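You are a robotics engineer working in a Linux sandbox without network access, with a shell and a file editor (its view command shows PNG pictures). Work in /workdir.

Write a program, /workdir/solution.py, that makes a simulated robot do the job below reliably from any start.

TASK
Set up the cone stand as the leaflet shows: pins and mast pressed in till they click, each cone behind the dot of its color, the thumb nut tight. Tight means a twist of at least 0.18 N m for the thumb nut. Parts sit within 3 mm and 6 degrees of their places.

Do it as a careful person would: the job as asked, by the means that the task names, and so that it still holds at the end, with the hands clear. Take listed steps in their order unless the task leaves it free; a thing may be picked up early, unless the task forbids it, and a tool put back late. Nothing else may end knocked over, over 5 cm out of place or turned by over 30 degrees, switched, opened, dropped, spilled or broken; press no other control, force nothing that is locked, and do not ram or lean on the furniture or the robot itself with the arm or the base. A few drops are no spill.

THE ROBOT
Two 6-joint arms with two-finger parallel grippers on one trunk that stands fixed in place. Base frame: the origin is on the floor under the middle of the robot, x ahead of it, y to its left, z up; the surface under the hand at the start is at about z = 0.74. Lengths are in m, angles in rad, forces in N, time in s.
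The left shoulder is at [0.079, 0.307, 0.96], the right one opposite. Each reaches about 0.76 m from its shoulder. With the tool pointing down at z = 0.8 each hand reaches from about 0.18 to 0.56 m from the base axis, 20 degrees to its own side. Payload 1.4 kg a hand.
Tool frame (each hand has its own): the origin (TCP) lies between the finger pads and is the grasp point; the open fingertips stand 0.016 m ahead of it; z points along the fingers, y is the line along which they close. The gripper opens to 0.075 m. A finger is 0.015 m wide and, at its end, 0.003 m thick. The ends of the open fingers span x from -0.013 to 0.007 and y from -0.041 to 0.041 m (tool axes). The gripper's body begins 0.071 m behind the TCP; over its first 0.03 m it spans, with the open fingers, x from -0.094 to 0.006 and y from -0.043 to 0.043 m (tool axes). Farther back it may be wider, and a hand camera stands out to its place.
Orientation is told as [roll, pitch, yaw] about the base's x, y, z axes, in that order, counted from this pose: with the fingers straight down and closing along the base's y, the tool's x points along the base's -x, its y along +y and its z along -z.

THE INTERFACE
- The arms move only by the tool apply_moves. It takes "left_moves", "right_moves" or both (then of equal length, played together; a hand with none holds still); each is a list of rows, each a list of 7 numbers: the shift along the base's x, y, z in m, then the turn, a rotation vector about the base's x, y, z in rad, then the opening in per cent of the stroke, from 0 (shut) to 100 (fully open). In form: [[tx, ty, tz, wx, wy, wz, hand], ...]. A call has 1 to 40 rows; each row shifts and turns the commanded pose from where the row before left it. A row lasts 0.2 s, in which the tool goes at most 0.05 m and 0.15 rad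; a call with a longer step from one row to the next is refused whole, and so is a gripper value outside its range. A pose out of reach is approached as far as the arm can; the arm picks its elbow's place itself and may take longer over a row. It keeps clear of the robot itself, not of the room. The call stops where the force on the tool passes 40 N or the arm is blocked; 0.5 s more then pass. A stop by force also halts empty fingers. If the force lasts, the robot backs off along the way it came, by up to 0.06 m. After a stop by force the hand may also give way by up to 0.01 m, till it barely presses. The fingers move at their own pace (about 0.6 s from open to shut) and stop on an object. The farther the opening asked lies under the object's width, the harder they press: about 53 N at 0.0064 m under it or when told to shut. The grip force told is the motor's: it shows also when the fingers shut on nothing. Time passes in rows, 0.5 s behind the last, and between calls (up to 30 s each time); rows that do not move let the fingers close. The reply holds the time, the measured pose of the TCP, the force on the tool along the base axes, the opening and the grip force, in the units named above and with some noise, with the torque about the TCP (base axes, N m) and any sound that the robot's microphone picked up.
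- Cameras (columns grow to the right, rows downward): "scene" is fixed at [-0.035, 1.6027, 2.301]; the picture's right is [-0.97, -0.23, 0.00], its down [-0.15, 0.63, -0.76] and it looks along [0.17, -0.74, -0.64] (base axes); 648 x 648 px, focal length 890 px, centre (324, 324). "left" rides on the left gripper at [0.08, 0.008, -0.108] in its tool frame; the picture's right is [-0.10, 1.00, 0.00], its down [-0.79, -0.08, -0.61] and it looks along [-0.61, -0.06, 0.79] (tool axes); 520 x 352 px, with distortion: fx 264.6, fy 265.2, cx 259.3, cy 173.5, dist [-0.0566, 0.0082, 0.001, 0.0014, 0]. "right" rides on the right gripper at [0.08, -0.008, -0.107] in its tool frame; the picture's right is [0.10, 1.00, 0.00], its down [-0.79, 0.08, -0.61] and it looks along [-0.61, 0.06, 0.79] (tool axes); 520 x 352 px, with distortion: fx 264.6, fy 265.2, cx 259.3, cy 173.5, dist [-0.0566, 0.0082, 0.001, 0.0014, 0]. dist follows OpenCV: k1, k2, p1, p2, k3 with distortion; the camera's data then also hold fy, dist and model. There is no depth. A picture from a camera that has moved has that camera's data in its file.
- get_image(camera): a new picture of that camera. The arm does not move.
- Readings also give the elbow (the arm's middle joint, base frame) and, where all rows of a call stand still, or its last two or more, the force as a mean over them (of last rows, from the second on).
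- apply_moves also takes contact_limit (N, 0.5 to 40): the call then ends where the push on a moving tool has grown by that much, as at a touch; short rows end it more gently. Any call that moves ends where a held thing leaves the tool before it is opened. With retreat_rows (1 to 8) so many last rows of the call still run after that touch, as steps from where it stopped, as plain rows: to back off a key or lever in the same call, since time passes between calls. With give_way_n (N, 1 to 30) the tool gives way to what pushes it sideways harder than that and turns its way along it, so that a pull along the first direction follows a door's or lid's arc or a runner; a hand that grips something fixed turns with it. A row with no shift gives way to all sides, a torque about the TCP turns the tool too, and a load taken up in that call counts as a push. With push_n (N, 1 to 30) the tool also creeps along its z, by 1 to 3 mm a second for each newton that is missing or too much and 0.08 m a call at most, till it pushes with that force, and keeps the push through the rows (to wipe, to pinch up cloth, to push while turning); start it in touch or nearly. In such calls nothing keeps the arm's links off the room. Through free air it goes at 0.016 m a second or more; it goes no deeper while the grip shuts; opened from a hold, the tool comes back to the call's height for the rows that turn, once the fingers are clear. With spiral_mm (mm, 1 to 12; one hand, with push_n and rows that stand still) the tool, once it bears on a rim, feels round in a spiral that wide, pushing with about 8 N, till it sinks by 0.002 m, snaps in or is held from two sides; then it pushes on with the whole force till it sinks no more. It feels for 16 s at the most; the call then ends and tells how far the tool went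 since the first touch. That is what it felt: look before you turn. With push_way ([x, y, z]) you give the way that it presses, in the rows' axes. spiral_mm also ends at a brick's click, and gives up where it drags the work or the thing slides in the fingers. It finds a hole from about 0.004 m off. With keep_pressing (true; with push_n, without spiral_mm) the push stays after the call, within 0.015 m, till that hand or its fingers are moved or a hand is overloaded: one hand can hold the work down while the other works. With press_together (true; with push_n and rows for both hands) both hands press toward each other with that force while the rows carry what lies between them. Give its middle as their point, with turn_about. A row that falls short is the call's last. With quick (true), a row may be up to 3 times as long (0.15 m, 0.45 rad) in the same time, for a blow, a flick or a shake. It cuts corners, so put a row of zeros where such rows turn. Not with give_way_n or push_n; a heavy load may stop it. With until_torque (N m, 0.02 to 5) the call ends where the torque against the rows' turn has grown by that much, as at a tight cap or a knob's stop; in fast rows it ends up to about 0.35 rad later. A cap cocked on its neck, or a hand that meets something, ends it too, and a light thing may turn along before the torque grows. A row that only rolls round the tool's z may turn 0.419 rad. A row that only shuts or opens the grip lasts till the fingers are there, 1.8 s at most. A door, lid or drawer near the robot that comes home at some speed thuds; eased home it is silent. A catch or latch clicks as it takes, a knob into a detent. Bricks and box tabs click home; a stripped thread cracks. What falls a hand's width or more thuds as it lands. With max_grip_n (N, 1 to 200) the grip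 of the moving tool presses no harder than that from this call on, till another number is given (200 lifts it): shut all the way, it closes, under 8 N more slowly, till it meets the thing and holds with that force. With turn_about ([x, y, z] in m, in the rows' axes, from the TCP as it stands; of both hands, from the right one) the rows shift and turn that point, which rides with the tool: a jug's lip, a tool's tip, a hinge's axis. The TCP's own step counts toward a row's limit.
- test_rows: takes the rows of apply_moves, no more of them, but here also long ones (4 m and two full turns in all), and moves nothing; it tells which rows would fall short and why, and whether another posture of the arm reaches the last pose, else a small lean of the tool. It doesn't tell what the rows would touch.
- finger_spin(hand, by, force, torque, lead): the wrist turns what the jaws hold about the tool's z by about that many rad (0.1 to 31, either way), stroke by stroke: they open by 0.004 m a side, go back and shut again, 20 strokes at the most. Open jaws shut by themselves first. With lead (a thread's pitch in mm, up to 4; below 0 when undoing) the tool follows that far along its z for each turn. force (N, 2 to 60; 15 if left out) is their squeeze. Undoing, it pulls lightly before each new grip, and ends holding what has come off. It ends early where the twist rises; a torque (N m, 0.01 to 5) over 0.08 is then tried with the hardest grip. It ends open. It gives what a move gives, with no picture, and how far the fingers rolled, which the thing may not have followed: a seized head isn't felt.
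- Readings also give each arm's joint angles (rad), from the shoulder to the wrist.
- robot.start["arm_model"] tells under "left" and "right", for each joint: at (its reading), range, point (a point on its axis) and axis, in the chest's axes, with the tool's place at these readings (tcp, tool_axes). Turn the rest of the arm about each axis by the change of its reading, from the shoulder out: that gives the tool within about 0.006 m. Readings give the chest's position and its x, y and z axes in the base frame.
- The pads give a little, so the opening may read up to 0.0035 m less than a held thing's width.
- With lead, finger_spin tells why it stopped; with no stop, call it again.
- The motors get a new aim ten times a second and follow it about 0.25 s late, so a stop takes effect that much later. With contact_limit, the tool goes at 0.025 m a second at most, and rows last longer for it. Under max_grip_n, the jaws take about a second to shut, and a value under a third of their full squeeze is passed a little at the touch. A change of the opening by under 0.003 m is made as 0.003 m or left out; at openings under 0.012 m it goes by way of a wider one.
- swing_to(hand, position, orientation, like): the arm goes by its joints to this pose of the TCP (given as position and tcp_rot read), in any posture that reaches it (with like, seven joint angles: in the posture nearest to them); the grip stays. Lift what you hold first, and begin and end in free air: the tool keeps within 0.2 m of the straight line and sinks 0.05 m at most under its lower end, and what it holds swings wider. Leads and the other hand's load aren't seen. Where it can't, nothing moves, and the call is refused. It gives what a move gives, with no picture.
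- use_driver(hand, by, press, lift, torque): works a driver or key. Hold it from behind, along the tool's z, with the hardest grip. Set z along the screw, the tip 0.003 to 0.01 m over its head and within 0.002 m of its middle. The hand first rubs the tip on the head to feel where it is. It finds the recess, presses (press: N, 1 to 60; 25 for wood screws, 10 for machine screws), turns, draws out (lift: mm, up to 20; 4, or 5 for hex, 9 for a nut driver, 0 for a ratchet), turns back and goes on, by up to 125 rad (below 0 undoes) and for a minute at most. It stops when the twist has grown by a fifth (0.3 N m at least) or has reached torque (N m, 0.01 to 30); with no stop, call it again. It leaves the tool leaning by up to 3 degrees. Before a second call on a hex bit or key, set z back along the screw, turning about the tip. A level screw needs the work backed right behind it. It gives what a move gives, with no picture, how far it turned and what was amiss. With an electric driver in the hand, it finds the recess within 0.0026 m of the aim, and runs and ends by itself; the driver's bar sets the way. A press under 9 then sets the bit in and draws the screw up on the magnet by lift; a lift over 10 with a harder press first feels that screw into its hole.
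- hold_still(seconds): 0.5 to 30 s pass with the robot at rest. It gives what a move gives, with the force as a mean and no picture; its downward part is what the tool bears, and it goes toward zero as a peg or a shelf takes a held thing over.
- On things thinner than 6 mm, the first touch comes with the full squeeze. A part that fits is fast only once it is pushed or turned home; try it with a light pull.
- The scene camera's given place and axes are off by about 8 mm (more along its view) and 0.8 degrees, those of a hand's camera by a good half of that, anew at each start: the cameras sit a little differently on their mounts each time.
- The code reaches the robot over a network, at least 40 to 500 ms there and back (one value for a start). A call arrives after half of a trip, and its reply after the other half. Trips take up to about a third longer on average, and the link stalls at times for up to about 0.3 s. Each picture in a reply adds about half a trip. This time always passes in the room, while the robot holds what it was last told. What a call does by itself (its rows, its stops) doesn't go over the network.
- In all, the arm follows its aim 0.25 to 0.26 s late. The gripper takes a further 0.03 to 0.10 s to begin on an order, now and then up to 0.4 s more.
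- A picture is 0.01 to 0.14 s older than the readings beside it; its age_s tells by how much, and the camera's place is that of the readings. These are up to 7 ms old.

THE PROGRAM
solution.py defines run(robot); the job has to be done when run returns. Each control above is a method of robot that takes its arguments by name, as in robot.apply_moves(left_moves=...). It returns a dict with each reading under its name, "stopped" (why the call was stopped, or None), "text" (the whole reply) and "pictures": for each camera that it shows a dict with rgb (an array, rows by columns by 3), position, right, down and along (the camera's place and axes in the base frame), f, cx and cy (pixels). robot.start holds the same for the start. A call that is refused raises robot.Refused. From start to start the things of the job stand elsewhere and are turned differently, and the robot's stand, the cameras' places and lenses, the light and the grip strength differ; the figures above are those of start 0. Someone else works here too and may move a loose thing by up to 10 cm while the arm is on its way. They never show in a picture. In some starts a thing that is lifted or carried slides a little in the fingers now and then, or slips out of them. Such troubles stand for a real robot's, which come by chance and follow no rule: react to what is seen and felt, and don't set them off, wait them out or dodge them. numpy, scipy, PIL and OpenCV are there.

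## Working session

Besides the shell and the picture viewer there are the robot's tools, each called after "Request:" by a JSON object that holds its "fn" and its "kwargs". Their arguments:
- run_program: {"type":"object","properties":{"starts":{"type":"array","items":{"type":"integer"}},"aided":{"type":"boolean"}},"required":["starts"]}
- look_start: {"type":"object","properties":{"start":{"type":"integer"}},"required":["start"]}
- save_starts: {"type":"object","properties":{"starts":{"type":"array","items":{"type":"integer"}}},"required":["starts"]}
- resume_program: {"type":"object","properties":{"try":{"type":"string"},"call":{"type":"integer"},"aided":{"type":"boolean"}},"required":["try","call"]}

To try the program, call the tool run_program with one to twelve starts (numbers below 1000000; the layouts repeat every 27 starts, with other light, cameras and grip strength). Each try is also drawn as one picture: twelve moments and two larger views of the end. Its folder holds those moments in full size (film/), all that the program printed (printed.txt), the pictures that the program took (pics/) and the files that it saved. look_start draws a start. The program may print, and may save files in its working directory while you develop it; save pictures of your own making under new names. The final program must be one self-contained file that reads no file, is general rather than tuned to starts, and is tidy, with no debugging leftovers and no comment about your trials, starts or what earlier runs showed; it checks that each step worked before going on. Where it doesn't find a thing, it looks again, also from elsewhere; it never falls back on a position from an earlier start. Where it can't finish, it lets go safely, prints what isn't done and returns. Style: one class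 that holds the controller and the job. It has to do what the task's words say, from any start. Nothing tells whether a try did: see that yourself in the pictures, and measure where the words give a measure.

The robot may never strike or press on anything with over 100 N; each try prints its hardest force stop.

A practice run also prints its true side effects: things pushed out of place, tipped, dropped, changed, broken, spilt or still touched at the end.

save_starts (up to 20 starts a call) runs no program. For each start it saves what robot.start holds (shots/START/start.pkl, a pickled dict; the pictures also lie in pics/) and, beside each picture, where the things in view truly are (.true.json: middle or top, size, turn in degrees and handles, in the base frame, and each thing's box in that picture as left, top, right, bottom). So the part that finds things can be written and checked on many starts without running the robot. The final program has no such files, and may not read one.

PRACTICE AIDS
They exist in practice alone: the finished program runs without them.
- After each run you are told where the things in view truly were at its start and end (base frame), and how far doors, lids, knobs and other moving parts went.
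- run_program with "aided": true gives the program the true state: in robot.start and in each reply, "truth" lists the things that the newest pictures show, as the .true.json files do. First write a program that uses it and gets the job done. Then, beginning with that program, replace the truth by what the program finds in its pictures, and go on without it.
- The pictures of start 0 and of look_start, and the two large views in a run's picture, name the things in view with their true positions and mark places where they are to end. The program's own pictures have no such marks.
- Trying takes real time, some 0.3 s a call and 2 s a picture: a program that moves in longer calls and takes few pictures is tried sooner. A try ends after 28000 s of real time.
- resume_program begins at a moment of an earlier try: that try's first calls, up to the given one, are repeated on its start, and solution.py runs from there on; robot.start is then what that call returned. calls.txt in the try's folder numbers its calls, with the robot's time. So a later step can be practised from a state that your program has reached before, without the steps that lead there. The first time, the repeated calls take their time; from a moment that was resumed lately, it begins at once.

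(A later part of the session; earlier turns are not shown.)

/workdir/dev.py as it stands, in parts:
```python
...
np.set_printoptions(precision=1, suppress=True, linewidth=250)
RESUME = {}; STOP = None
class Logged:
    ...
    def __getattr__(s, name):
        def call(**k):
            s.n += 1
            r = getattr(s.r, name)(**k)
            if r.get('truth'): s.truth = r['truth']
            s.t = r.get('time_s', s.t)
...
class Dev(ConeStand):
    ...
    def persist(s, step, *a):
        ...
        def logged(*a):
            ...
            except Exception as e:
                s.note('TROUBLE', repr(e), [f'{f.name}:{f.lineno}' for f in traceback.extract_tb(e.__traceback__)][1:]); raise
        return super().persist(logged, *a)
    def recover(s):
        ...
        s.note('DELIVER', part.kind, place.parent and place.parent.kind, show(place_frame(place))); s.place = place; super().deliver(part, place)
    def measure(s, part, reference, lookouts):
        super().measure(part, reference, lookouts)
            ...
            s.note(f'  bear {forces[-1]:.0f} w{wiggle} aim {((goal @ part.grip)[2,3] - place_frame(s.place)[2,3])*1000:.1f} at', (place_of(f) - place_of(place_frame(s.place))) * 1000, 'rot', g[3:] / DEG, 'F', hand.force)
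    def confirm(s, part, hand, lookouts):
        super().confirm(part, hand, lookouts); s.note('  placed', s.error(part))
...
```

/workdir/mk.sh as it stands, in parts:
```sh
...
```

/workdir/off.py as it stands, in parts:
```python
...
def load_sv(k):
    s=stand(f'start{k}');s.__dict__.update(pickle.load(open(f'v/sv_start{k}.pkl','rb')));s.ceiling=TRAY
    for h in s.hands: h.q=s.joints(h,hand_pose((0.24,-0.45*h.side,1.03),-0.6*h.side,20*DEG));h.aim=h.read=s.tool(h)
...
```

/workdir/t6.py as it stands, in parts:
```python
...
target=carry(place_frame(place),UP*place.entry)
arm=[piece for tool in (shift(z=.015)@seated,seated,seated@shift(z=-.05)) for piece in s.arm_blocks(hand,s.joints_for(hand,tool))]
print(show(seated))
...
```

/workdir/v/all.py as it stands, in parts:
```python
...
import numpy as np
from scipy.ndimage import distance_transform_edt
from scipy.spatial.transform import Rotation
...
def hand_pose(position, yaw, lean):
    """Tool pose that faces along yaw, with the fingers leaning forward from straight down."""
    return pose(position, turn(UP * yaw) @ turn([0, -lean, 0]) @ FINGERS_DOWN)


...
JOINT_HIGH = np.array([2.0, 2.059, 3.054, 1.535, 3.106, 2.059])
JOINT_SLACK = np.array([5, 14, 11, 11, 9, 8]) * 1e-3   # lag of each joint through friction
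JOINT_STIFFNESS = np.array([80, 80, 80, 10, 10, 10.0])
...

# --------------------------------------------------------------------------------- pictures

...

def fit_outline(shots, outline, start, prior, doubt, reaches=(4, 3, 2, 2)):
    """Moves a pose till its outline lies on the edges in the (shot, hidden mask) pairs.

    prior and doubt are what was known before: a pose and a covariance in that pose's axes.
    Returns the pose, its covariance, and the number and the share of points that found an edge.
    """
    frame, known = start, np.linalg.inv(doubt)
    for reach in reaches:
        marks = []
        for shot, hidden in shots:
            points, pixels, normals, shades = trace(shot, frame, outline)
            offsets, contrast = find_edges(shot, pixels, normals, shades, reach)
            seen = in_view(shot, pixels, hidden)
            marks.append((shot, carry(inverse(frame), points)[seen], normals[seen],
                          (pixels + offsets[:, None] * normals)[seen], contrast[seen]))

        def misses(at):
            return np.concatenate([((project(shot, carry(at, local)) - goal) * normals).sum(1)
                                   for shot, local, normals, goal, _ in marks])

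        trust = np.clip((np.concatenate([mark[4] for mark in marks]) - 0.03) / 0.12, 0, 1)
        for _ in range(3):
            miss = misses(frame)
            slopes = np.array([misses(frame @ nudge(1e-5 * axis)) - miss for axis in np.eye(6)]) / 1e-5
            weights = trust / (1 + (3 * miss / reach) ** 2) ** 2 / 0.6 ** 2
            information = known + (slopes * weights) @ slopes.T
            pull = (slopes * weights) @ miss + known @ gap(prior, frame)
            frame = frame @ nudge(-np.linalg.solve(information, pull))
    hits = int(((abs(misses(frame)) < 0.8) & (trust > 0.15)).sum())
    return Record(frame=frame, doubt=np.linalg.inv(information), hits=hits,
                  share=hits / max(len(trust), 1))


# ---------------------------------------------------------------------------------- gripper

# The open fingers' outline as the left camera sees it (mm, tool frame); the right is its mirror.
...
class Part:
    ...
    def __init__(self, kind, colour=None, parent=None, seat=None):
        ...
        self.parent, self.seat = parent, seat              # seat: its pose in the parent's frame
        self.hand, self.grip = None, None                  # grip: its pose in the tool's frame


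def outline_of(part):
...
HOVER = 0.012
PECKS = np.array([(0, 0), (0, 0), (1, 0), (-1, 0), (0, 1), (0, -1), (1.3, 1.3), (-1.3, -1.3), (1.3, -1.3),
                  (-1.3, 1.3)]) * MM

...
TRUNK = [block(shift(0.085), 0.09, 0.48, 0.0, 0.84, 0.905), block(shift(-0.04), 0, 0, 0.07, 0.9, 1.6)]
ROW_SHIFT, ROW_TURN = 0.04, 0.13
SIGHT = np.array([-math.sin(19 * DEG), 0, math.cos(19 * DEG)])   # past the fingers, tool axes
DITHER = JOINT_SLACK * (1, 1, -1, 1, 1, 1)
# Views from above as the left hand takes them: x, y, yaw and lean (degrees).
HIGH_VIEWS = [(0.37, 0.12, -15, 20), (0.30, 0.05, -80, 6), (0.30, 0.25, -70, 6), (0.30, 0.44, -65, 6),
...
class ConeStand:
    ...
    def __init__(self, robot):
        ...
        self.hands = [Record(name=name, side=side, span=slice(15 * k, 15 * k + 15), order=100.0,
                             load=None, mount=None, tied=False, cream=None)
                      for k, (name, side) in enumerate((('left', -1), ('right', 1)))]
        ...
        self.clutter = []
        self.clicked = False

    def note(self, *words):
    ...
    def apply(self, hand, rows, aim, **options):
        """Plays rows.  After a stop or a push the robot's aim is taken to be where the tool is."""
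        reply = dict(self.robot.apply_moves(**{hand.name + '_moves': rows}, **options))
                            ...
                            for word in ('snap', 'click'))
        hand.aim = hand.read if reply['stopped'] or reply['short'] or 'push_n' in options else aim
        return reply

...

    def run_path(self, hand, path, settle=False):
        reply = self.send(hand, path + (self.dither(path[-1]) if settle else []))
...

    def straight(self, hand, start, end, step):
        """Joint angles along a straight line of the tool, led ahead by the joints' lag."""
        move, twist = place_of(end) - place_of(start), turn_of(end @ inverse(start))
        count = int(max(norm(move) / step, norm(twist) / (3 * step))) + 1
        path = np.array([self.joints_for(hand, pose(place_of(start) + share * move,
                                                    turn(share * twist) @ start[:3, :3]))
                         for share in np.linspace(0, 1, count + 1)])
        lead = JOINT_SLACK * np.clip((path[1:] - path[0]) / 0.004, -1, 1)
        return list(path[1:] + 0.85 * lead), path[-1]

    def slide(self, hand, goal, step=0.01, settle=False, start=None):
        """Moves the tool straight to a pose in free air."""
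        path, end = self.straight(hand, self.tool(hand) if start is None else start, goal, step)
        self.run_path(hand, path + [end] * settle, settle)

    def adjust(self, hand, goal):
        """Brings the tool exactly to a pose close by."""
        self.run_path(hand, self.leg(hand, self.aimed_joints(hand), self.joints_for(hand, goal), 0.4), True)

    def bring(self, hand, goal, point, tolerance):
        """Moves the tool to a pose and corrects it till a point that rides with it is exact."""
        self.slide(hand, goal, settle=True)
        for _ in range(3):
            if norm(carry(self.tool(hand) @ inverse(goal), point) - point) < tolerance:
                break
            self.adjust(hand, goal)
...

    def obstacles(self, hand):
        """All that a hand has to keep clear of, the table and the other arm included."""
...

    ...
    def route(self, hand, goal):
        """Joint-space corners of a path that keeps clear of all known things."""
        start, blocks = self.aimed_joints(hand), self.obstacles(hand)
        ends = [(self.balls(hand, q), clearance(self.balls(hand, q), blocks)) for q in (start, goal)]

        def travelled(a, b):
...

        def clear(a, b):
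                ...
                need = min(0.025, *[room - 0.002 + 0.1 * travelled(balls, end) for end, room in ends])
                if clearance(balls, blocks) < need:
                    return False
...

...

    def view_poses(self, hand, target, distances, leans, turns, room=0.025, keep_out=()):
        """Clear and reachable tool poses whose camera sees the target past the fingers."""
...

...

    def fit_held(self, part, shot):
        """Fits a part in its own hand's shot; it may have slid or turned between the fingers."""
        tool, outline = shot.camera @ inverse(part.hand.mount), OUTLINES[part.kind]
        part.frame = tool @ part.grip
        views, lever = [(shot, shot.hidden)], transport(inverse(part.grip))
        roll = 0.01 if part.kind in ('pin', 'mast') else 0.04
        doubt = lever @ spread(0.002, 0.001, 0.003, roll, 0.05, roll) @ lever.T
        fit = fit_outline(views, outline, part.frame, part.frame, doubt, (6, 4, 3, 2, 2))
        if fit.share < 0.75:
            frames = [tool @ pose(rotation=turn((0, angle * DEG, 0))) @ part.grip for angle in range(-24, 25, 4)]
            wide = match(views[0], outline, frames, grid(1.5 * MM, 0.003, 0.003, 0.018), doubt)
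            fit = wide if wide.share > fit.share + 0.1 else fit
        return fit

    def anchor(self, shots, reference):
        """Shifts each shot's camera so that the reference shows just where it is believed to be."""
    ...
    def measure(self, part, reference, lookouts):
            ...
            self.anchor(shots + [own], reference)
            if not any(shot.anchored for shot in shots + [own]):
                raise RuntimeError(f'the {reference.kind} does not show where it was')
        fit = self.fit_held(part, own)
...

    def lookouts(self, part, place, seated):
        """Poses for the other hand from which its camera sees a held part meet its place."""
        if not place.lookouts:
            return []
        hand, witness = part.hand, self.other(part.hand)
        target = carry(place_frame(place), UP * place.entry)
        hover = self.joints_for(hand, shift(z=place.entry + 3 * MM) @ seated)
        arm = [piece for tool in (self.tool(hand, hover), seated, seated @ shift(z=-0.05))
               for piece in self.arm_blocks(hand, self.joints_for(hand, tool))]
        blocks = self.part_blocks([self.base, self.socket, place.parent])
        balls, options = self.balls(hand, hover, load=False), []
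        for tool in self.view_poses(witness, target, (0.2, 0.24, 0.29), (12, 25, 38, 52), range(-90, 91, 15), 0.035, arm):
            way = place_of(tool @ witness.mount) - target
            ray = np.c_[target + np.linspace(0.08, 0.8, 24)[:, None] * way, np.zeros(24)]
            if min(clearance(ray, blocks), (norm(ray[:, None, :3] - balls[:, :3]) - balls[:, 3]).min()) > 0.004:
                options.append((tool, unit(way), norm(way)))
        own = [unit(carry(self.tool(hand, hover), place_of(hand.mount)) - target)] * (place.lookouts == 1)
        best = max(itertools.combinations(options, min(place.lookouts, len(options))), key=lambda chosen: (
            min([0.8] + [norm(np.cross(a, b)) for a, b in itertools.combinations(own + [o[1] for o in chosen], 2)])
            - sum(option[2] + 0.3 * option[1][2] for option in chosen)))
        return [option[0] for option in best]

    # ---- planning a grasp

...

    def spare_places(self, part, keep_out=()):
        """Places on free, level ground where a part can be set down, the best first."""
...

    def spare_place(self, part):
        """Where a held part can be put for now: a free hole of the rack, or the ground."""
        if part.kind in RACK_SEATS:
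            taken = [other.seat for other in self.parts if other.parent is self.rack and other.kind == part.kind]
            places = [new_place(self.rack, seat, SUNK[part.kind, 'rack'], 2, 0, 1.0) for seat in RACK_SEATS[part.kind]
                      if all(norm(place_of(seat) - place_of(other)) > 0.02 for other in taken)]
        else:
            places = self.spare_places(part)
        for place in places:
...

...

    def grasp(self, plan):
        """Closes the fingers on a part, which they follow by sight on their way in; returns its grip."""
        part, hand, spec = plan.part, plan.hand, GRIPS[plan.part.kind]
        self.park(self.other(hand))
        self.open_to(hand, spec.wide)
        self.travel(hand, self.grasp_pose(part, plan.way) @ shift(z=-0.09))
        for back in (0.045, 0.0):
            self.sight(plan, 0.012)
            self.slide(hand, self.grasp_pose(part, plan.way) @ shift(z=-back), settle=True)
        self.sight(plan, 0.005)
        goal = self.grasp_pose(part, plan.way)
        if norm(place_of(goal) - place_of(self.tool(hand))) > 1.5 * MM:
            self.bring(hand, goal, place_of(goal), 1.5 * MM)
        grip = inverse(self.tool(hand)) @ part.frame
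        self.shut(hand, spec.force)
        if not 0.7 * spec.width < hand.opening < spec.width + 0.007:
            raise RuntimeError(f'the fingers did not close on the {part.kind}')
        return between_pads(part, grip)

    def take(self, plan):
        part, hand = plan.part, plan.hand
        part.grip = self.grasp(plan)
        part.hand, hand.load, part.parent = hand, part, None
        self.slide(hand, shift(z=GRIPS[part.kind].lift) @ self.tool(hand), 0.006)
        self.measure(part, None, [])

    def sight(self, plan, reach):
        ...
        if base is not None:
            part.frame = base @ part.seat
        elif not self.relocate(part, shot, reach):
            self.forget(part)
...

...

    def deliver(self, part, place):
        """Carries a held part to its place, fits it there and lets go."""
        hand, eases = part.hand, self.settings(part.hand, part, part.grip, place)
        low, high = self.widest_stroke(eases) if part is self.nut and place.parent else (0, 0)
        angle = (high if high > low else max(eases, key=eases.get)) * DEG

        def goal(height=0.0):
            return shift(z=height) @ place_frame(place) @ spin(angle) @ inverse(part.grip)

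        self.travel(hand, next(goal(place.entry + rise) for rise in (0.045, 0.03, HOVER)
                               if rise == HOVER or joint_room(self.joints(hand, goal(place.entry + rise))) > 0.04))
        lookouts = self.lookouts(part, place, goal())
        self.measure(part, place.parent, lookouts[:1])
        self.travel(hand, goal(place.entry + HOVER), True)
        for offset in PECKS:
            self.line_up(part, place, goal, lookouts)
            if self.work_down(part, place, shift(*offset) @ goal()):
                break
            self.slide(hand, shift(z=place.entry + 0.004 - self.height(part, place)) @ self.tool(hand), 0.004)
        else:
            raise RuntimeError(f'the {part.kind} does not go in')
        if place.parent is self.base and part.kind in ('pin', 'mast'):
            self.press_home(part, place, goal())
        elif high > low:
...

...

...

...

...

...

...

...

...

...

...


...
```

View /workdir/start0/pics/000_scene.png

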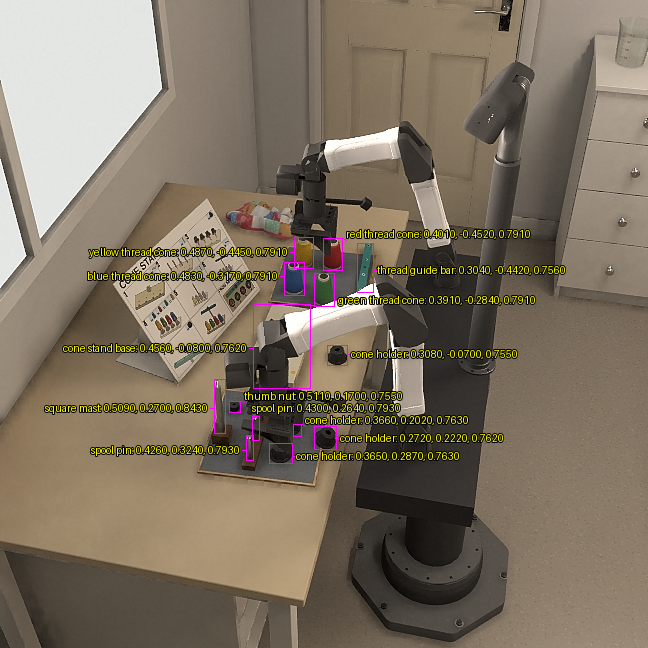

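```bash
cd /workdir; python3 - <<'E'
import json,numpy as np,cv2
c=json.load(open('start0/pics/000_scene.json'));print(c)
P=np.array(c['position']);R=np.c_[c['right'],c['down'],c['along']]
def lev(u,v,z):
    d=R@np.array([(u-324)/c['f'],(v-324)/c['f'],1]);return (P+d*(z-P[2])/d[2]).round(3)
for z in (.88,.89,.9,.91):
    print(z,lev(357,487,z),lev(472,507,z),lev(412,236,z))
print(lev(305,603,.74),lev(408,210,.74))
m=cv2.imread('shots/0/pics/000_scene.png');cv2.imwrite('v/a.png',cv2.resize(m[200:560,320:520],None,fx=3,fy=3,interpolation=cv2.INTER_CUBIC))
E
```

```text
{'position': [-0.035, 1.6027, 2.301], 'right': [-0.9742, -0.2257, 0.0], 'down': [-0.1454, 0.6277, -0.7648], 'along': [0.1726, -0.745, -0.6443], 'f': 890.2, 'cx': 324.0, 'cy': 324.0, 'age_s': 0.021}
0.88 [0.164 0.446 0.88 ] [-0.069  0.444  0.88 ] [ 0.192 -0.47   0.88 ]
0.89 [0.163 0.454 0.89 ] [-0.069  0.452  0.89 ] [ 0.19  -0.455  0.89 ]
0.9 [0.161 0.462 0.9  ] [-0.069  0.46   0.9  ] [ 0.188 -0.44   0.9  ]
0.91 [0.16 0.47 0.91] [-0.068  0.469  0.91 ] [ 0.187 -0.426  0.91 ]
[0.226 0.643 0.74 ] [ 0.249 -0.816  0.74 ]
```

View /workdir/v/a.png

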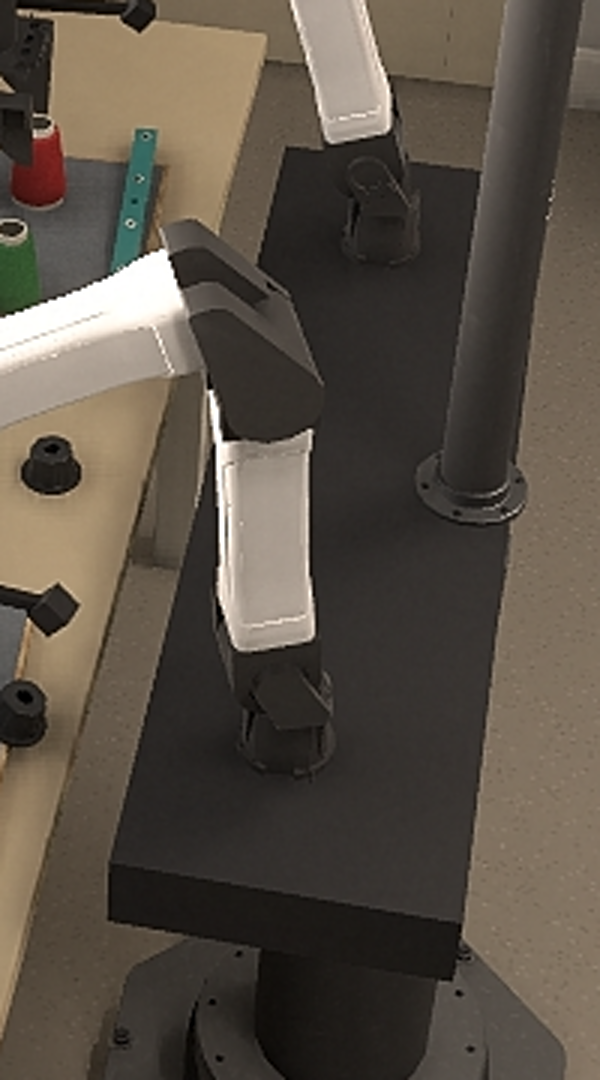

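```bash
cd /workdir; cp -r src old/src_019
cat > ed.py <<'E'
import re
def sub(path, old, new):
    t=open(path).read(); assert t.count(old)==1, (t.count(old), old[:60]); open(path,'w').write(t.replace(old,new))
def method(path, name, new):
    """replace a def (method or function) up to the next def/comment at the same indentation"""
    t=open(path).read(); m=re.search(r'^( *)(@staticmethod\n *)?def '+name+r'\(', t, re.M); ind=m.group(1)
    e=re.compile(r'\n\n+(?= {0,%d}\S)'%len(ind)).search(t, m.end()); end=e.start() if e else len(t.rstrip('\n'))
    if not new: end=e.end()
    open(path,'w').write(t[:m.start()]+new.strip('\n')+t[end:])
A,B,C,D,E_,F,G=['src/'+n+'.py' for n in 'a_geo b_vis c_parts d_ctl e_see f_plan g_job'.split()]
E
cat > e1.py <<'E'
from ed import *
sub(A,'''# --------------------------------------------------------------------------------- pictures''','') if False else None
open(A,'a').write('''

def apart(balls, others):
    """Least distance between two sets of balls."""
    return (norm(balls[:, None, :3] - others[:, :3]) - balls[:, 3:] - others[:, 3]).min()


def limb_balls(side, q):
    """Balls along the forearm and the hand, as wide as the robot keeps its arms apart."""
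    flange, places, _ = forward(side, q)
    line = [*np.linspace(places[2], places[3], 7), *np.linspace(places[4], carry(flange, (-0.044, 0, -0.09)), 4)]
    return np.c_[line, np.full(len(line), 0.075)]
''')
method(B,'fit_outline','''
def fit_outline(shots, outline, start, prior, doubt, reaches=(4, 3, 2, 2)):
    """Moves a pose till its outline lies on the edges in the (shot, hidden mask) pairs.

    prior and doubt are what was known before: a pose and a covariance in that pose's axes.  Light
    and blur make things look a little wider or slimmer, so this swell is fitted along with the pose.
    Returns the pose, its covariance, and the number and the share of points that found an edge.
    """
    frame, swell, known = start, 0.0, block_diag(np.linalg.inv(doubt), 1 / 0.6 ** 2)
    for reach in reaches:
        marks = []
        for shot, hidden in shots:
            points, pixels, normals, shades = trace(shot, frame, outline)
            offsets, contrast = find_edges(shot, pixels, normals, shades, reach)
            seen = in_view(shot, pixels, hidden)
            marks.append((shot, carry(inverse(frame), points)[seen], normals[seen],
                          (pixels + offsets[:, None] * normals)[seen], contrast[seen]))

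        def misses(at):
            return swell + np.concatenate([((project(shot, carry(at, local)) - goal) * normals).sum(1)
                                           for shot, local, normals, goal, _ in marks])

        trust = np.clip((np.concatenate([mark[4] for mark in marks]) - 0.03) / 0.12, 0, 1)
        for _ in range(3):
            miss = misses(frame)
            slopes = np.array([(misses(frame @ nudge(1e-5 * axis)) - miss) / 1e-5 for axis in np.eye(6)]
                              + [np.ones(len(miss))])
            weights = trust / (1 + (3 * miss / reach) ** 2) ** 2 / 0.6 ** 2
            information = known + (slopes * weights) @ slopes.T
            step = -np.linalg.solve(information, (slopes * weights) @ miss + known @ np.r_[gap(prior, frame), swell])
            frame, swell = frame @ nudge(step[:6]), swell + step[6]
    hits = int(((abs(misses(frame)) < 0.8) & (trust > 0.15)).sum())
    return Record(frame=frame, doubt=np.linalg.inv(information)[:6, :6], hits=hits,
                  share=hits / max(len(trust), 1))
''')
sub(A,'from scipy.ndimage','from scipy.linalg import block_diag\nfrom scipy.ndimage')
sub(A,'''JOINT_SLACK = np.array([5, 14, 11, 11, 9, 8]) * 1e-3   # lag of each joint through friction''','''JOINT_LAG = np.array([6, 13, 10, 10, 10, 8]) * 1e-3   # how far friction keeps each joint behind''')
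sub(D,"DITHER = JOINT_SLACK * (1, 1, -1, 1, 1, 1)\n","")
sub(D,"ROW_SHIFT, ROW_TURN = 0.04, 0.13","ROW_SHIFT, ROW_TURN = 0.038, 0.115")
sub(D,"load=None, mount=None, tied=False, cream=None)","load=None, mount=None, tied=False, cream=None, lag=JOINT_LAG, sag=np.zeros(6))")
method(D,'send','''
    def send(self, hand, path, **options):
        """Commands a row for each set of joint angles, or more where the step would be too long."""
        aims = [hand.aim]
        for q in path:
            step = gap(aims[-1], forward(hand.side, q)[0])
            count = int(max(norm(step[:3]) / 0.049, norm(step[3:]) / 0.148)) + 1
            aims += [aims[-1] @ nudge(step * (k + 1) / count) for k in range(count)]
        rows = [[*(place_of(b) - place_of(a)).tolist(), *turn_of(b @ inverse(a)).tolist(), float(hand.order)]
                for a, b in zip(aims, aims[1:])]
        for first in range(0, len(rows), 40):
            reply = self.apply(hand, rows[first:first + 40], aims[min(first + 40, len(rows))], **options)
            if reply['stopped'] or reply['short']:
                raise RuntimeError(f'the {hand.name} arm was stopped: {reply["stopped"] or "out of reach"}')
''')
sub(D,"After a stop or a push the robot's","After a stop the robot's")
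sub(D," or reply['short'] or 'push_n' in options else aim"," or reply['short'] else aim")
for n in ('dither','run_path','adjust','bring'): method(D,n,'')
method(D,'straight','''
    def straight(self, hand, start, end, step):
        """Joint angles, one set a row, along a straight line of the tool."""
        move, twist = place_of(end) - place_of(start), turn_of(end @ inverse(start))
        count = int(max(norm(move) / step, norm(twist) / (3 * step))) + 1
        return [self.joints_for(hand, pose(place_of(start) + share * move, turn(share * twist) @ start[:3, :3]))
                for share in np.linspace(0, 1, count + 1)[1:]]

    def follow(self, hand, path, pushes=None):
        """Takes the joints along a path, with the command ahead of them by their lag and their sag.

        Both are learnt in free air.  In touch with something, pushes gives each row's further lead.
        """
        lead, aims = np.clip(self.aimed_joints(hand) - hand.q - hand.sag, -hand.lag, hand.lag), []
        for before, q in zip([hand.q] + path, path):
            lead = np.clip(lead + 8 * (q - before), -hand.lag, hand.lag)
            aims.append(q + lead + hand.sag)
        distance = norm(path[-1] - hand.q)
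        self.send(hand, aims if pushes is None else np.add(aims, pushes))
        if pushes is None:
            miss = np.clip(path[-1] - hand.q, -0.03, 0.03) * (abs(lead) == hand.lag)
            hand.sag = hand.sag + (0.7 if distance > 0.4 else 0.5) * miss
            hand.lag = np.clip(hand.lag + 0.1 * miss * np.sign(lead), 0.5 * JOINT_LAG, 1.6 * JOINT_LAG)
        self.check_hold(hand)
''')
method(D,'slide','''
    def slide(self, hand, goal, step=0.012):
        """Moves the tool straight to a pose in free air."""
        self.follow(hand, self.straight(hand, self.tool(hand), goal, step))

    def stroke(self, hand, goal):
        """Lifts the tool and lowers it to a pose, every joint from the same side each time."""
        q, top = self.joints_for(hand, goal), shift(z=0.007) @ goal
        way = self.joints_for(hand, top) - q
        way = np.where(abs(way) > 0.004, np.sign(way), 1) * np.maximum(abs(way), 0.008)
        rise = shift(z=max(0.0, top[2, 3] - self.tool(hand)[2, 3])) @ self.tool(hand)
        self.follow(hand, self.straight(hand, self.tool(hand), rise, 0.006) + self.straight(hand, rise, top, 0.012)[:-1]
                    + [q + share * way for share in (1, 1, 0.6, 0.25, 0)])
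''')
method(D,'bear','''
    def bear(self, hand, goal, point, forces, wiggle=0.0):
        """Moves toward a pose while a point in the tool's frame pushes with one force a row."""
        path = self.straight(hand, self.tool(hand), goal, 0.006)
        path += path[-1:] * (len(forces) - len(path))
        forces = [*forces[:1] * (len(path) - len(forces)), *forces]
        self.follow(hand, path, [lead_for(hand.side, path[-1], carry(goal, point), force)
                                 + wiggle * hand.lag * (1, 1, -1, 1, 1, 1) * (-1) ** k * (k < len(path) - 1)
                                 for k, force in enumerate(forces)])
''')
method(D,'arm_blocks','')
method(D,'obstacles','''
    def gauge(self, hand, others=None, opening=None):
        """A function that tells the room round an arm at given joint angles.

        It counts the table, all known things, and the other arm now or at other joint angles.
        """
        other = self.other(hand)
        others = [other.q] if others is None else others
        blocks = np.array(self.blocks() + [floor(self.ceiling)])
        body = np.vstack([self.balls(other, q) for q in others])
        limbs = np.vstack([limb_balls(other.side, q) for q in others])

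        def room(q):
            balls = self.balls(hand, q, opening)
            return min(clearance(balls, blocks), apart(balls, body), apart(limb_balls(hand.side, q), limbs))

        return room
''')
sub(D,'''        start, blocks = self.aimed_joints(hand), self.obstacles(hand)
        ends = [(self.balls(hand, q), clearance(self.balls(hand, q), blocks)) for q in (start, goal)]
''','''        start, room_at = hand.q, self.gauge(hand)
        ends = [(self.balls(hand, q), room_at(q)) for q in (start, goal)]
''')
sub(D,"                if clearance(balls, blocks) < need:","                if room_at(a + share * (b - a)) < need:")
method(D,'travel','''
    def travel(self, hand, goal):
        corners = [hand.q] + self.route(hand, self.joints_for(hand, goal))
        path = []
        for a, b in zip(corners, corners[1:]):
            path += self.leg(hand, a, b, 0.85 if hand.load else 1.0) + [b]
        self.follow(hand, path)
''')
method(D,'view_poses','''
    def view_poses(self, hand, target, distances, leans, turns, others=None):
        """Clear and reachable tool poses whose camera sees the target past the fingers."""
        room_at, away = self.gauge(hand, others), target - shoulder(hand.side)
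        for distance, lean, angle in itertools.product(distances, leans, turns):
            tool = hand_pose(target, math.atan2(away[1], away[0]) + angle * DEG, lean * DEG)
            tool = tool @ pose(-place_of(hand.mount) - distance * SIGHT)
            q = self.joints(hand, tool)
            if joint_room(q) > 0.06 and room_at(q) > 0.025:
                yield tool
''')
sub(D,"def gauge(self, hand, others=None, opening=None):","def gauge(self, hand, others=None):")
sub(D,"balls = self.balls(hand, q, opening)\n            return min","balls = self.balls(hand, q)\n            return min")
method(E_,'lookouts','''
    def lookouts(self, part, place, seated):
        """Poses for the other hand from which its camera sees a held part meet its place."""
        if not place.lookouts:
            return []
        hand, witness = part.hand, self.other(part.hand)
        target = carry(place_frame(place), UP * place.entry)
        hover = self.joints_for(hand, shift(z=place.entry + 3 * MM) @ seated)
        arm = [hand.q, hover] + [self.joints_for(hand, tool) for tool in (seated, seated @ shift(z=-0.05))]
        blocks = self.part_blocks([self.base, self.socket, place.parent])
        balls, options = self.balls(hand, hover, load=False), []
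        for tool in self.view_poses(witness, target, (0.19, 0.23, 0.27, 0.32, 0.38), (5, 17, 29, 41, 52, 62),
                                    range(-90, 91, 10), arm):
            way = place_of(tool @ witness.mount) - target
            ray = np.c_[target + np.linspace(0.06, 0.8, 30)[:, None] * way, np.zeros(30)]
            if min(clearance(ray, blocks), apart(ray, balls)) > 0.004:
                options.append((tool, unit(way), norm(way)))
        own = [unit(carry(self.tool(hand, hover), place_of(hand.mount)) - target)] * (place.lookouts == 1)
        best = max(itertools.combinations(options, min(place.lookouts, len(options))), key=lambda chosen: (
            min([0.8] + [math.hypot(*unit(np.cross(a, b))[2:]) * 0 + norm(np.cross(a, b)) for a, b in itertools.combinations(own + [o[1] for o in chosen], 2)])
            - sum(option[2] + 0.3 * option[1][2] for option in chosen)))
        return [option[0] for option in best]
'''.replace("math.hypot(*unit(np.cross(a, b))[2:]) * 0 + ",""))
E
python3 e1.py && ./mk.sh dev.py; cat t6.py
```

```text
from off import *
run='019_start2';s=from_cp(f'runs/{run}/cp_02_pin.pkl');L=load(run)['shots']
r=[r for r in L if r['n']==78][0];sh=at_shot(s,r);part=s.hands[0].load;place=s.places('pin')[3];hand=part.hand;witness=s.other(hand)
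eases=s.settings(hand,part,part.grip,place);a=max(eases,key=eases.get)*DEG;seated=place_frame(place)@spin(a)@inverse(part.grip)
target=carry(place_frame(place),UP*place.entry)
arm=[piece for tool in (shift(z=.015)@seated,seated,seated@shift(z=-.05)) for piece in s.arm_blocks(hand,s.joints_for(hand,tool))]
print(show(seated))
for d in (.2,.24,.29,.34):
  for lean in (12,25,38,52):
    o=[]
    for ang in range(-90,91,15):
        away=target-shoulder(witness.side);tool=hand_pose(target,math.atan2(away[1],away[0])+ang*DEG,lean*DEG)@pose(-place_of(witness.mount)-d*SIGHT);q=s.joints(witness,tool)
        if joint_room(q)<.06: o.append('    .    ');continue
        b=s.balls(witness,q,STROKE);o.append(f'{clearance(b,s.blocks()+[floor(TRAY)])*1000:4.0f}/{clearance(b,arm)*1000:<4.0f}')
    print(d,lean,''.join(o))
```

```bash
cd /workdir; cat > e2.py <<'E'
from ed import *
sub(C,'''        self.hand, self.grip = None, None                  # grip: its pose in the tool's frame
''','''        self.hand, self.grip = None, None                  # grip: its pose in the tool's frame
        self.taken = None                                  # the grip as it was at first
''')
sub(C,"PECKS = np.array([(0, 0), (0, 0), (1, 0), (-1, 0), (0, 1), (0, -1), (1.3, 1.3), (-1.3, -1.3), (1.3, -1.3),\n                  (-1.3, 1.3)]) * MM",
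"PECKS = np.array([(0, 0), (0, 0), (0.9, 0), (-0.9, 0), (0, 0.9), (0, -0.9), (1.2, 1.2), (-1.2, -1.2), (1.2, -1.2),\n                  (-1.2, 1.2)]) * MM")
method(E_,'fit_held','''
    def fit_held(self, part, shot):
        """Fits a part in its own hand's shot; it may have slid or turned between the fingers."""
        tool, outline = shot.camera @ inverse(part.hand.mount), OUTLINES[part.kind]
        views, lever = [(shot, shot.hidden)], transport(inverse(part.taken))
        roll, pitch = (0.01, 0.03) if part.kind in ('pin', 'mast') else (0.04, 0.05)
        doubt = lever @ spread(0.002, 0.001, 0.003, roll, pitch, roll) @ lever.T
        fit = fit_outline(views, outline, tool @ part.grip, tool @ part.taken, doubt, (6, 4, 3, 2, 2))
        if fit.share < 0.7:
            frames = [tool @ pose(rotation=turn((0, angle * DEG, 0))) @ part.taken for angle in range(-24, 25, 4)]
            wide = match(views[0], outline, frames, grid(1.5 * MM, 0.003, 0.003, 0.018), 4 * doubt)
            if wide.share > fit.share + 0.1:
                fit, part.taken = wide, inverse(tool) @ wide.frame
        return fit
''')
sub(E_,'''            if not any(shot.anchored for shot in shots + [own]):
''','''            if shots and not any(shot.anchored for shot in shots + [own]):
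''')
method(G,'grasp','''
    def grasp(self, plan):
        """Closes the fingers on a part, which they follow by sight on their way in; returns its grip."""
        part, hand, spec = plan.part, plan.hand, GRIPS[plan.part.kind]
        self.park(self.other(hand))
        self.open_to(hand, spec.wide)
        self.travel(hand, self.grasp_pose(part, plan.way) @ shift(z=-0.09))
        for back in (0.04, 0.0):
            self.sight(plan, 0.012)
            self.slide(hand, self.grasp_pose(part, plan.way) @ shift(z=-back))
        self.sight(plan, 0.005)
        for _ in range(2):
            goal = self.grasp_pose(part, plan.way)
            if norm(place_of(goal) - place_of(self.tool(hand))) > 2 * MM:
                self.follow(hand, [self.joints_for(hand, goal)] * 2)
        grip = inverse(self.tool(hand)) @ part.frame
        self.shut(hand, spec.force)
        if not 0.7 * spec.width < hand.opening < spec.width + 0.007:
            raise RuntimeError(f'the fingers did not close on the {part.kind}')
        return between_pads(part, grip)
''')
sub(G,"        part.grip = self.grasp(plan)\n","        part.grip = part.taken = self.grasp(plan)\n")
sub(G,"@ self.tool(hand), 0.006)\n        self.measure(part, None, [])","@ self.tool(hand), 0.007)\n        self.measure(part, None, [])")
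sub(G,'''            part.frame = base @ part.seat
        elif not self.relocate(part, shot, reach):''','''            part.frame = base @ part.seat
        elif not self.relocate(part, shot, reach) and not (part.parent is self.base and reach < 0.01):''')
method(G,'deliver','''
    def deliver(self, part, place):
        """Carries a held part to its place, fits it there and lets go."""
        hand, eases = part.hand, self.settings(part.hand, part, part.grip, place)
        low, high = self.widest_stroke(eases) if part is self.nut and place.parent else (0, 0)
        angle = (high if high > low else max(eases, key=eases.get)) * DEG

        def goal(height=0.0):
            return shift(z=height) @ place_frame(place) @ spin(angle) @ inverse(part.grip)

        self.park(self.other(hand))
        self.travel(hand, next(goal(place.entry + rise) for rise in (0.035, 0.022, HOVER)
                               if rise == HOVER or joint_room(self.joints(hand, goal(place.entry + rise))) > 0.04))
        lookouts = self.lookouts(part, place, goal())
        self.measure(part, place.parent, lookouts)
        for offset in PECKS:
            self.line_up(part, place, lambda: shift(*offset) @ goal(place.entry + 3 * MM), lookouts)
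            if self.work_down(part, place, shift(*offset) @ goal()):
                break
        else:
            raise RuntimeError(f'the {part.kind} does not go in')
        if place.parent is self.base and part.kind in ('pin', 'mast'):
            self.press_home(part, place, goal())
        elif high > low:
            self.park(self.other(hand))
            self.screw_down(part, place, low * DEG, high * DEG)
        self.release(part, place)
        self.confirm(part, hand, lookouts)
''')
method(G,'line_up','''
    def line_up(self, part, place, wanted, lookouts):
        """Brings a held part exactly to where it is wanted, just above where it will touch."""
        hand = part.hand

        def off():
            miss = gap(wanted() @ part.grip, self.tool(hand) @ part.grip)
            return max(norm(miss[:2]) / place.slack, abs(miss[2]) / (3 * MM), norm(miss[3:]) / (1.5 * DEG))

        for attempt in range(4):
            if norm(gap(wanted(), self.tool(hand))[:2]) > 0.03:
                self.travel(hand, shift(z=HOVER) @ wanted())
            for again in range(4):
                self.stroke(hand, wanted())
                self.note('    stroke', gap(wanted() @ part.grip, self.tool(hand) @ part.grip) * ((1000,) * 3 + (57,) * 3), 'sag', hand.sag * 1000, 'lag', hand.lag * 1000)
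                if off() < 1 + again / 4:
                    break
            self.measure(part, place.parent, lookouts)
            if off() < 1.5 + attempt / 3:
                return
''')
method(G,'work_down','''
    def work_down(self, part, place, goal):
        """Lowers a part, with a light shaking push where it sticks; tells whether it went in."""
        stalls = 0
        while True:
            before = self.height(part, place)
            aim = max(before - (0.008 if before > place.entry - 0.005 else 0.025), place.free - 3 * MM)
            self.press(part, shift(z=aim) @ goal, [1.5 * stalls] * (6 if stalls else 3), 0.8 * stalls)
            now = self.height(part, place)
            if now < place.free + 0.5 * MM:
                return True
            stalls = 0 if now < (before + aim) / 2 - MM else stalls + 1
            if stalls > (2 if now > place.entry - 3 * MM else 3):
                return now < place.free + (2 * MM if place.parent else 0.01)
''')
method(G,'unload','''
    def press(self, part, goal, forces, wiggle=0.0):
        """Pushes a held part down, with one force a row."""
        self.bear(part.hand, goal, place_of(part.grip), [-UP * force for force in forces], wiggle)
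''')
method(G,'press_home','''
    def press_home(self, part, place, goal):
        """Presses harder and harder till the part clicks."""
        self.clicked, last = False, 3
        for force in (9, 15, 20, 25, 30, 35, 40, 45, 50):
            self.press(part, shift(z=self.height(part, place) - MM) @ goal, np.linspace(last, force, 4)[1:])
            last = force
            if self.clicked:
                break
        self.press(part, shift(z=-MM) @ goal, np.linspace(last, 0, 3 + last // 8))
        if not self.clicked:
            raise RuntimeError(f'the {part.kind} did not click')
''')
sub(G,'''            joints = [self.joints_for(hand, tool) for tool in tools]
            path = [q + 0.85 * JOINT_SLACK * np.clip((q - before) / 0.004, -1, 1)
                    + lead_for(hand.side, q, place_of(place_frame(place)), -UP * push)
                    for before, q in zip(joints, joints[1:])]
            self.run_path(hand, self.leg(hand, self.aimed_joints(hand), path[0])[:-1] + path + path[-1:] * 2)
''','''            path = [self.joints_for(hand, tool) for tool in tools[1:] + tools[-1:] * 2]
            self.follow(hand, path, [lead_for(hand.side, q, place_of(place_frame(place)), -UP * push) for q in path])
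''')
sub(G,'''            return (hand.torque[2] + lag''','''            self.note(f'    swing {start/DEG:.0f}->{end/DEG:.0f} h {height*1000:.1f} Tz {hand.torque[2]:.2f} lag {lag:.3f} open {hand.opening*1000:.1f}', (place_of(self.tool(hand)) - place_of(tools[-1])) * 1000)
            return (hand.torque[2] + lag''')
sub(G,'''            try:
                self.slide(hand, move @ start, 0.005, settle=True)
            finally:''','''            try:
                self.drag(hand, move @ start)
            finally:''')
sub(G,'''    # ---- the job
''','''    def drag(self, hand, goal):
        """Takes the tool to a pose level with it, pulling as hard as what it holds needs."""
        force, way = 6.0, unit((place_of(goal) - place_of(self.tool(hand))) * (1, 1, 0))
        while force < 36:
            rest = (place_of(goal) - place_of(self.tool(hand))) @ way
            if rest < 0.006:
                break
            step = min(rest, 0.024)
            self.bear(hand, pose((step - rest) * way) @ goal, 0 * UP, [force * way] * 4)
            moved = rest - (place_of(goal) - place_of(self.tool(hand))) @ way
            self.note(f'    drag {force:.0f} rest {rest*1000:.1f} moved {moved*1000:.1f}', gap(goal, self.tool(hand)) * ((1000,) * 3 + (57,) * 3), hand.force)
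            force += max(0.5, 4 * (1 - moved / step))
        rest = (place_of(goal) - place_of(self.tool(hand))) @ way
        self.bear(hand, pose(-(rest + force * GIVE) * way) @ goal, 0 * UP, np.outer(np.linspace(force, 0, 5), way))

    # ---- the job
''')
sub(G,'''        while (goal := self.base_goal()) is not None:
''','''        while self.pulls < 4 and (goal := self.base_goal()) is not None:
''')
sub(G,'''        self.grasp(plan)
        if norm(gap(before''','''        self.grasp(plan)
        self.pulls += 1
        if norm(gap(before''')
sub(D,"        self.clicked = False\n","        self.clicked, self.pulls = False, 0\n")
method(G,'recover','''
    def recover(self):
        """Frees both hands from whatever they touch, and looks for the base and for lost parts."""
        for hand in sorted(self.hands, key=lambda hand: hand.load is not None):
            self.stay(hand, 2)
            self.check_hold(hand)
            tool, room_at = self.tool(hand), self.gauge(hand)
            if hand.load is not None:
                ways = [shift(z=rise) @ tool for rise in (0.08, 0.05, 0.03)]
            else:
                self.open_to(hand, max(hand.opening + 0.012, 0.02))
                ways = [tool @ shift(z=-back) for back in (0.06, 0.03)]
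            ways = [way for way in ways if joint_room(q := self.joints(hand, way)) > 0.02 and room_at(q) > room_at(hand.q)]
            if ways and room_at(hand.q) < 0.02:
                self.slide(hand, ways[0], 0.007)
            if hand.load is None:
                self.park(hand)
        self.seek_base(min(self.hands, key=lambda hand: hand.load is not None))
        self.find_lost()
''')
method(F,'spare_place','''
    def spare_place(self, part):
        """Where a held part can be put down for now."""
        for place in self.spare_places(part):
            if max(self.settings(part.hand, part, part.grip, place).values()) > 0:
                return place
        raise RuntimeError(f'there is no place to put the {part.kind} down')
''')
sub(G,"        self.persist(self.let_go)\n","        try:\n            self.persist(self.let_go)\n        except RuntimeError:\n            print('The hands could not be cleared.')\n")
t=open('dev.py').read()
i=t.index("    def bear(s"); j=t.index("    def confirm(s")
t=t[:i]+'''    def press(s, part, goal, forces, wiggle=0.0):
        hand = part.hand
        try: super().press(part, goal, forces, wiggle)
        finally:
            f = s.tool(hand) @ part.grip; g = gap(goal @ part.grip, f)
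            s.note(f'  press {forces[-1]:.0f} w{wiggle:.1f} aim {((goal @ part.grip)[2,3] - place_frame(s.place)[2,3])*1000:.1f} at', (place_of(f) - place_of(place_frame(s.place))) * 1000, 'rot', g[3:] / DEG, 'F', hand.force)
    def lookouts(s, part, place, seated):
        o = super().lookouts(part, place, seated); w = s.other(part.hand)
        s.note('  lookouts', [(place_of(t @ w.mount) - carry(place_frame(place), UP * place.entry)) * 1000 for t in o]); return o
'''+t[j:]
t=t.replace('''            s.n += 1
''','''            s.n += 1
            if s.t > LIMIT: raise Stop
''').replace("RESUME = {}; STOP = None","RESUME = {}; STOP = None; LIMIT = 1900; MAX_TROUBLES = 5")
t=t.replace('''f.lineno}' for f in traceback.extract_tb(e.__traceback__)][1:]); raise
        return super()''','''f.lineno}' for f in traceback.extract_tb(e.__traceback__)][1:]); s.troubles.append(e)
                if len(s.troubles) >= MAX_TROUBLES: raise Stop
                raise
        return super()''')
open('dev.py','w').write(t)
E
python3 e2.py && ./mk.sh dev.py; grep -n "run_path\|settle\|JOINT_SLACK\|DITHER\|obstacles\|arm_blocks\|\.bring(\|adjust" src/*.py; cat > t6.py <<'E'
from off import *
import t4
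for k in eval(sys.argv[1]):
    s=load_sv(k) if os.path.exists(f'v/sv_start{k}.pkl') else true_stand(k)
    if s.base.frame[0,3]>.44: s.put(s.base,shift(.41-s.base.frame[0,3])@s.base.frame)
    for h in s.hands: h.opening=.075
    out=[]
    for kind in ORDER:
        while s.places(kind):
            parts=[p for p in s.parts if p.kind==kind and not p.done]
            if not parts: break
            places=s.places(kind)[:len(parts)] if kind!='cone' else s.places(kind)
            plan=s.next_plan(parts,places);p=plan.part
            if plan.ease>0:
                h=plan.hand;p.grip=inverse(s.grasp_pose(p,plan.way))@p.frame;p.hand=h;h.load=p;q0=h.q;h.opening=GRIPS[kind].width
                e=s.settings(h,p,p.grip,plan.place);a=max(e,key=e.get)*DEG;seated=place_frame(plan.place)@spin(a)@inverse(p.grip)
                try:
                    h.q=s.joints_for(h,shift(z=plan.place.entry+.012)@seated);t=time.time()
                    o=s.lookouts(p,plan.place,seated);w=s.other(h);tg=carry(place_frame(plan.place),UP*plan.place.entry)
                    def d(v): return f'{norm(v)*100:.0f}/{math.degrees(math.atan2(v[1],-v[0])):.0f}/{math.degrees(math.asin(v[2]/norm(v))):.0f}'
                    out.append(f'{kind[0]}{h.name[0]} own {d(carry(seated,place_of(h.mount))-tg)} '+' '.join(d(place_of(t@w.mount)-tg) for t in o)+f' {time.time()-t:.1f}s;')
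                except RuntimeError: out.append('unreach')
                p.hand=h.load=None;h.q=q0;h.opening=.075
            p.parent,p.seat,p.done=plan.place.parent,plan.place.seat,True;s.put(p,place_frame(plan.place))
    print(k,*out,flush=True)
E
ls v/sv*; python3 t6.py "(2,1,7,21)"
```

```text
v/sv_start0.pkl
v/sv_start1.pkl
v/sv_start10.pkl
v/sv_start13.pkl
v/sv_start2.pkl
v/sv_start21.pkl
v/sv_start23.pkl
v/sv_start26.pkl
v/sv_start3.pkl
v/sv_start5.pkl
v/sv_start6.pkl
v/sv_start9.pkl
2 pl own 16/40/43 32/-57/9 0.9s; pl own 16/40/43 32/-64/19 0.8s; pl own 16/25/43 32/-61/9 0.7s; pl own 16/25/43 32/-66/19 0.5s; hl own 12/40/9 27/-77/9 0.4s; hl own 11/71/20 27/-54/9 0.4s; hl own 11/71/21 27/-61/9 0.3s; hl own 11/70/23 32/-86/9 0.3s; cr own 13/-59/11 23/70/9 0.5s; cr own 13/-74/23 27/100/19 0.5s; cr own 13/-74/30 32/97/19 0.5s; cr own 13/-90/38 27/53/9 0.4s; ml own 22/-5/60 32/-84/30 32/-104/9 0.3s; bl own 13/85/26 27/-24/9 27/-94/9 0.2s; nl own 14/25/26 27/-44/9 0.2s;
1 pl own 16/60/33 23/-69/9 0.6s; pl own 17/45/44 27/-80/9 0.6s; pl own 17/45/44 27/-58/9 0.6s; pr own 15/-6/32 32/59/9 0.3s; hl own 15/15/-17 27/-69/9 0.5s; hl own 13/60/6 27/-80/9 0.6s; hl own 11/76/25 27/-88/9 0.5s; hr own 10/7/32 27/109/9 0.2s; cr own 14/-37/22 27/106/9 0.5s; cr own 14/-82/37 27/61/9 0.4s; cr own 14/38/37 27/115/9 0.3s; cr own 14/38/37 32/109/19 0.2s; ml own 19/90/43 32/-2/30 32/-82/19 0.6s; br own 14/-96/13 23/88/9 27/28/9 0.3s; nr own 14/-21/13 27/98/9 0.2s;
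7 pl own 16/64/38 27/-62/9 0.5s; pl own 16/49/44 27/-62/9 0.5s; pl own 16/49/44 27/-60/9 0.5s; pr own 16/-19/44 27/58/9 0.2s; hl own 12/49/13 27/-72/9 0.5s; hl own 11/80/22 27/-60/9 0.5s; hr own 10/85/34 27/54/9 0.3s; hr own 11/25/23 27/98/9 0.2s; cr own 13/-49/39 27/84/9 0.5s; cr own 13/-79/39 27/60/9 0.4s; cr own 13/-79/39 27/64/9 0.3s; cr own 13/41/39 32/108/19 0.2s; ml own 18/94/43 32/-83/19 38/-3/30 0.5s; br own 14/-94/20 27/98/9 27/38/9 0.3s; nr own 14/-33/18 27/98/9 0.2s;
21 pl own 17/43/43 27/-78/9 0.6s; pl own 17/43/43 32/-85/9 0.6s; pl own 17/28/43 27/-61/9 0.5s; pl own 17/28/43 27/-56/9 0.4s; hl own 13/-3/-3 27/-81/9 0.4s; hl own 14/27/-10 27/-56/9 0.3s; cr own 14/-53/12 27/70/9 0.6s; cr own 14/-68/24 32/70/19 0.6s; cr own 14/-85/39 27/58/9 0.6s; cr own 14/-69/31 27/55/9 0.5s; ml own 22/-2/56 32/-104/9 38/-74/30 0.4s; br own 14/-98/6 23/90/9 27/30/9 0.4s; nl own 14/27/23 27/-44/9 0.2s;
```

```bash
cd /workdir; python3 - <<'E'
from ed import *
sub(E_,"(5, 17, 29, 41, 52, 62)","(5, 17, 28, 38, 46)")
E
echo "LIMIT = 430" > xl.py; ./mk.sh dev.py xl.py
```

```text
(no output)
```

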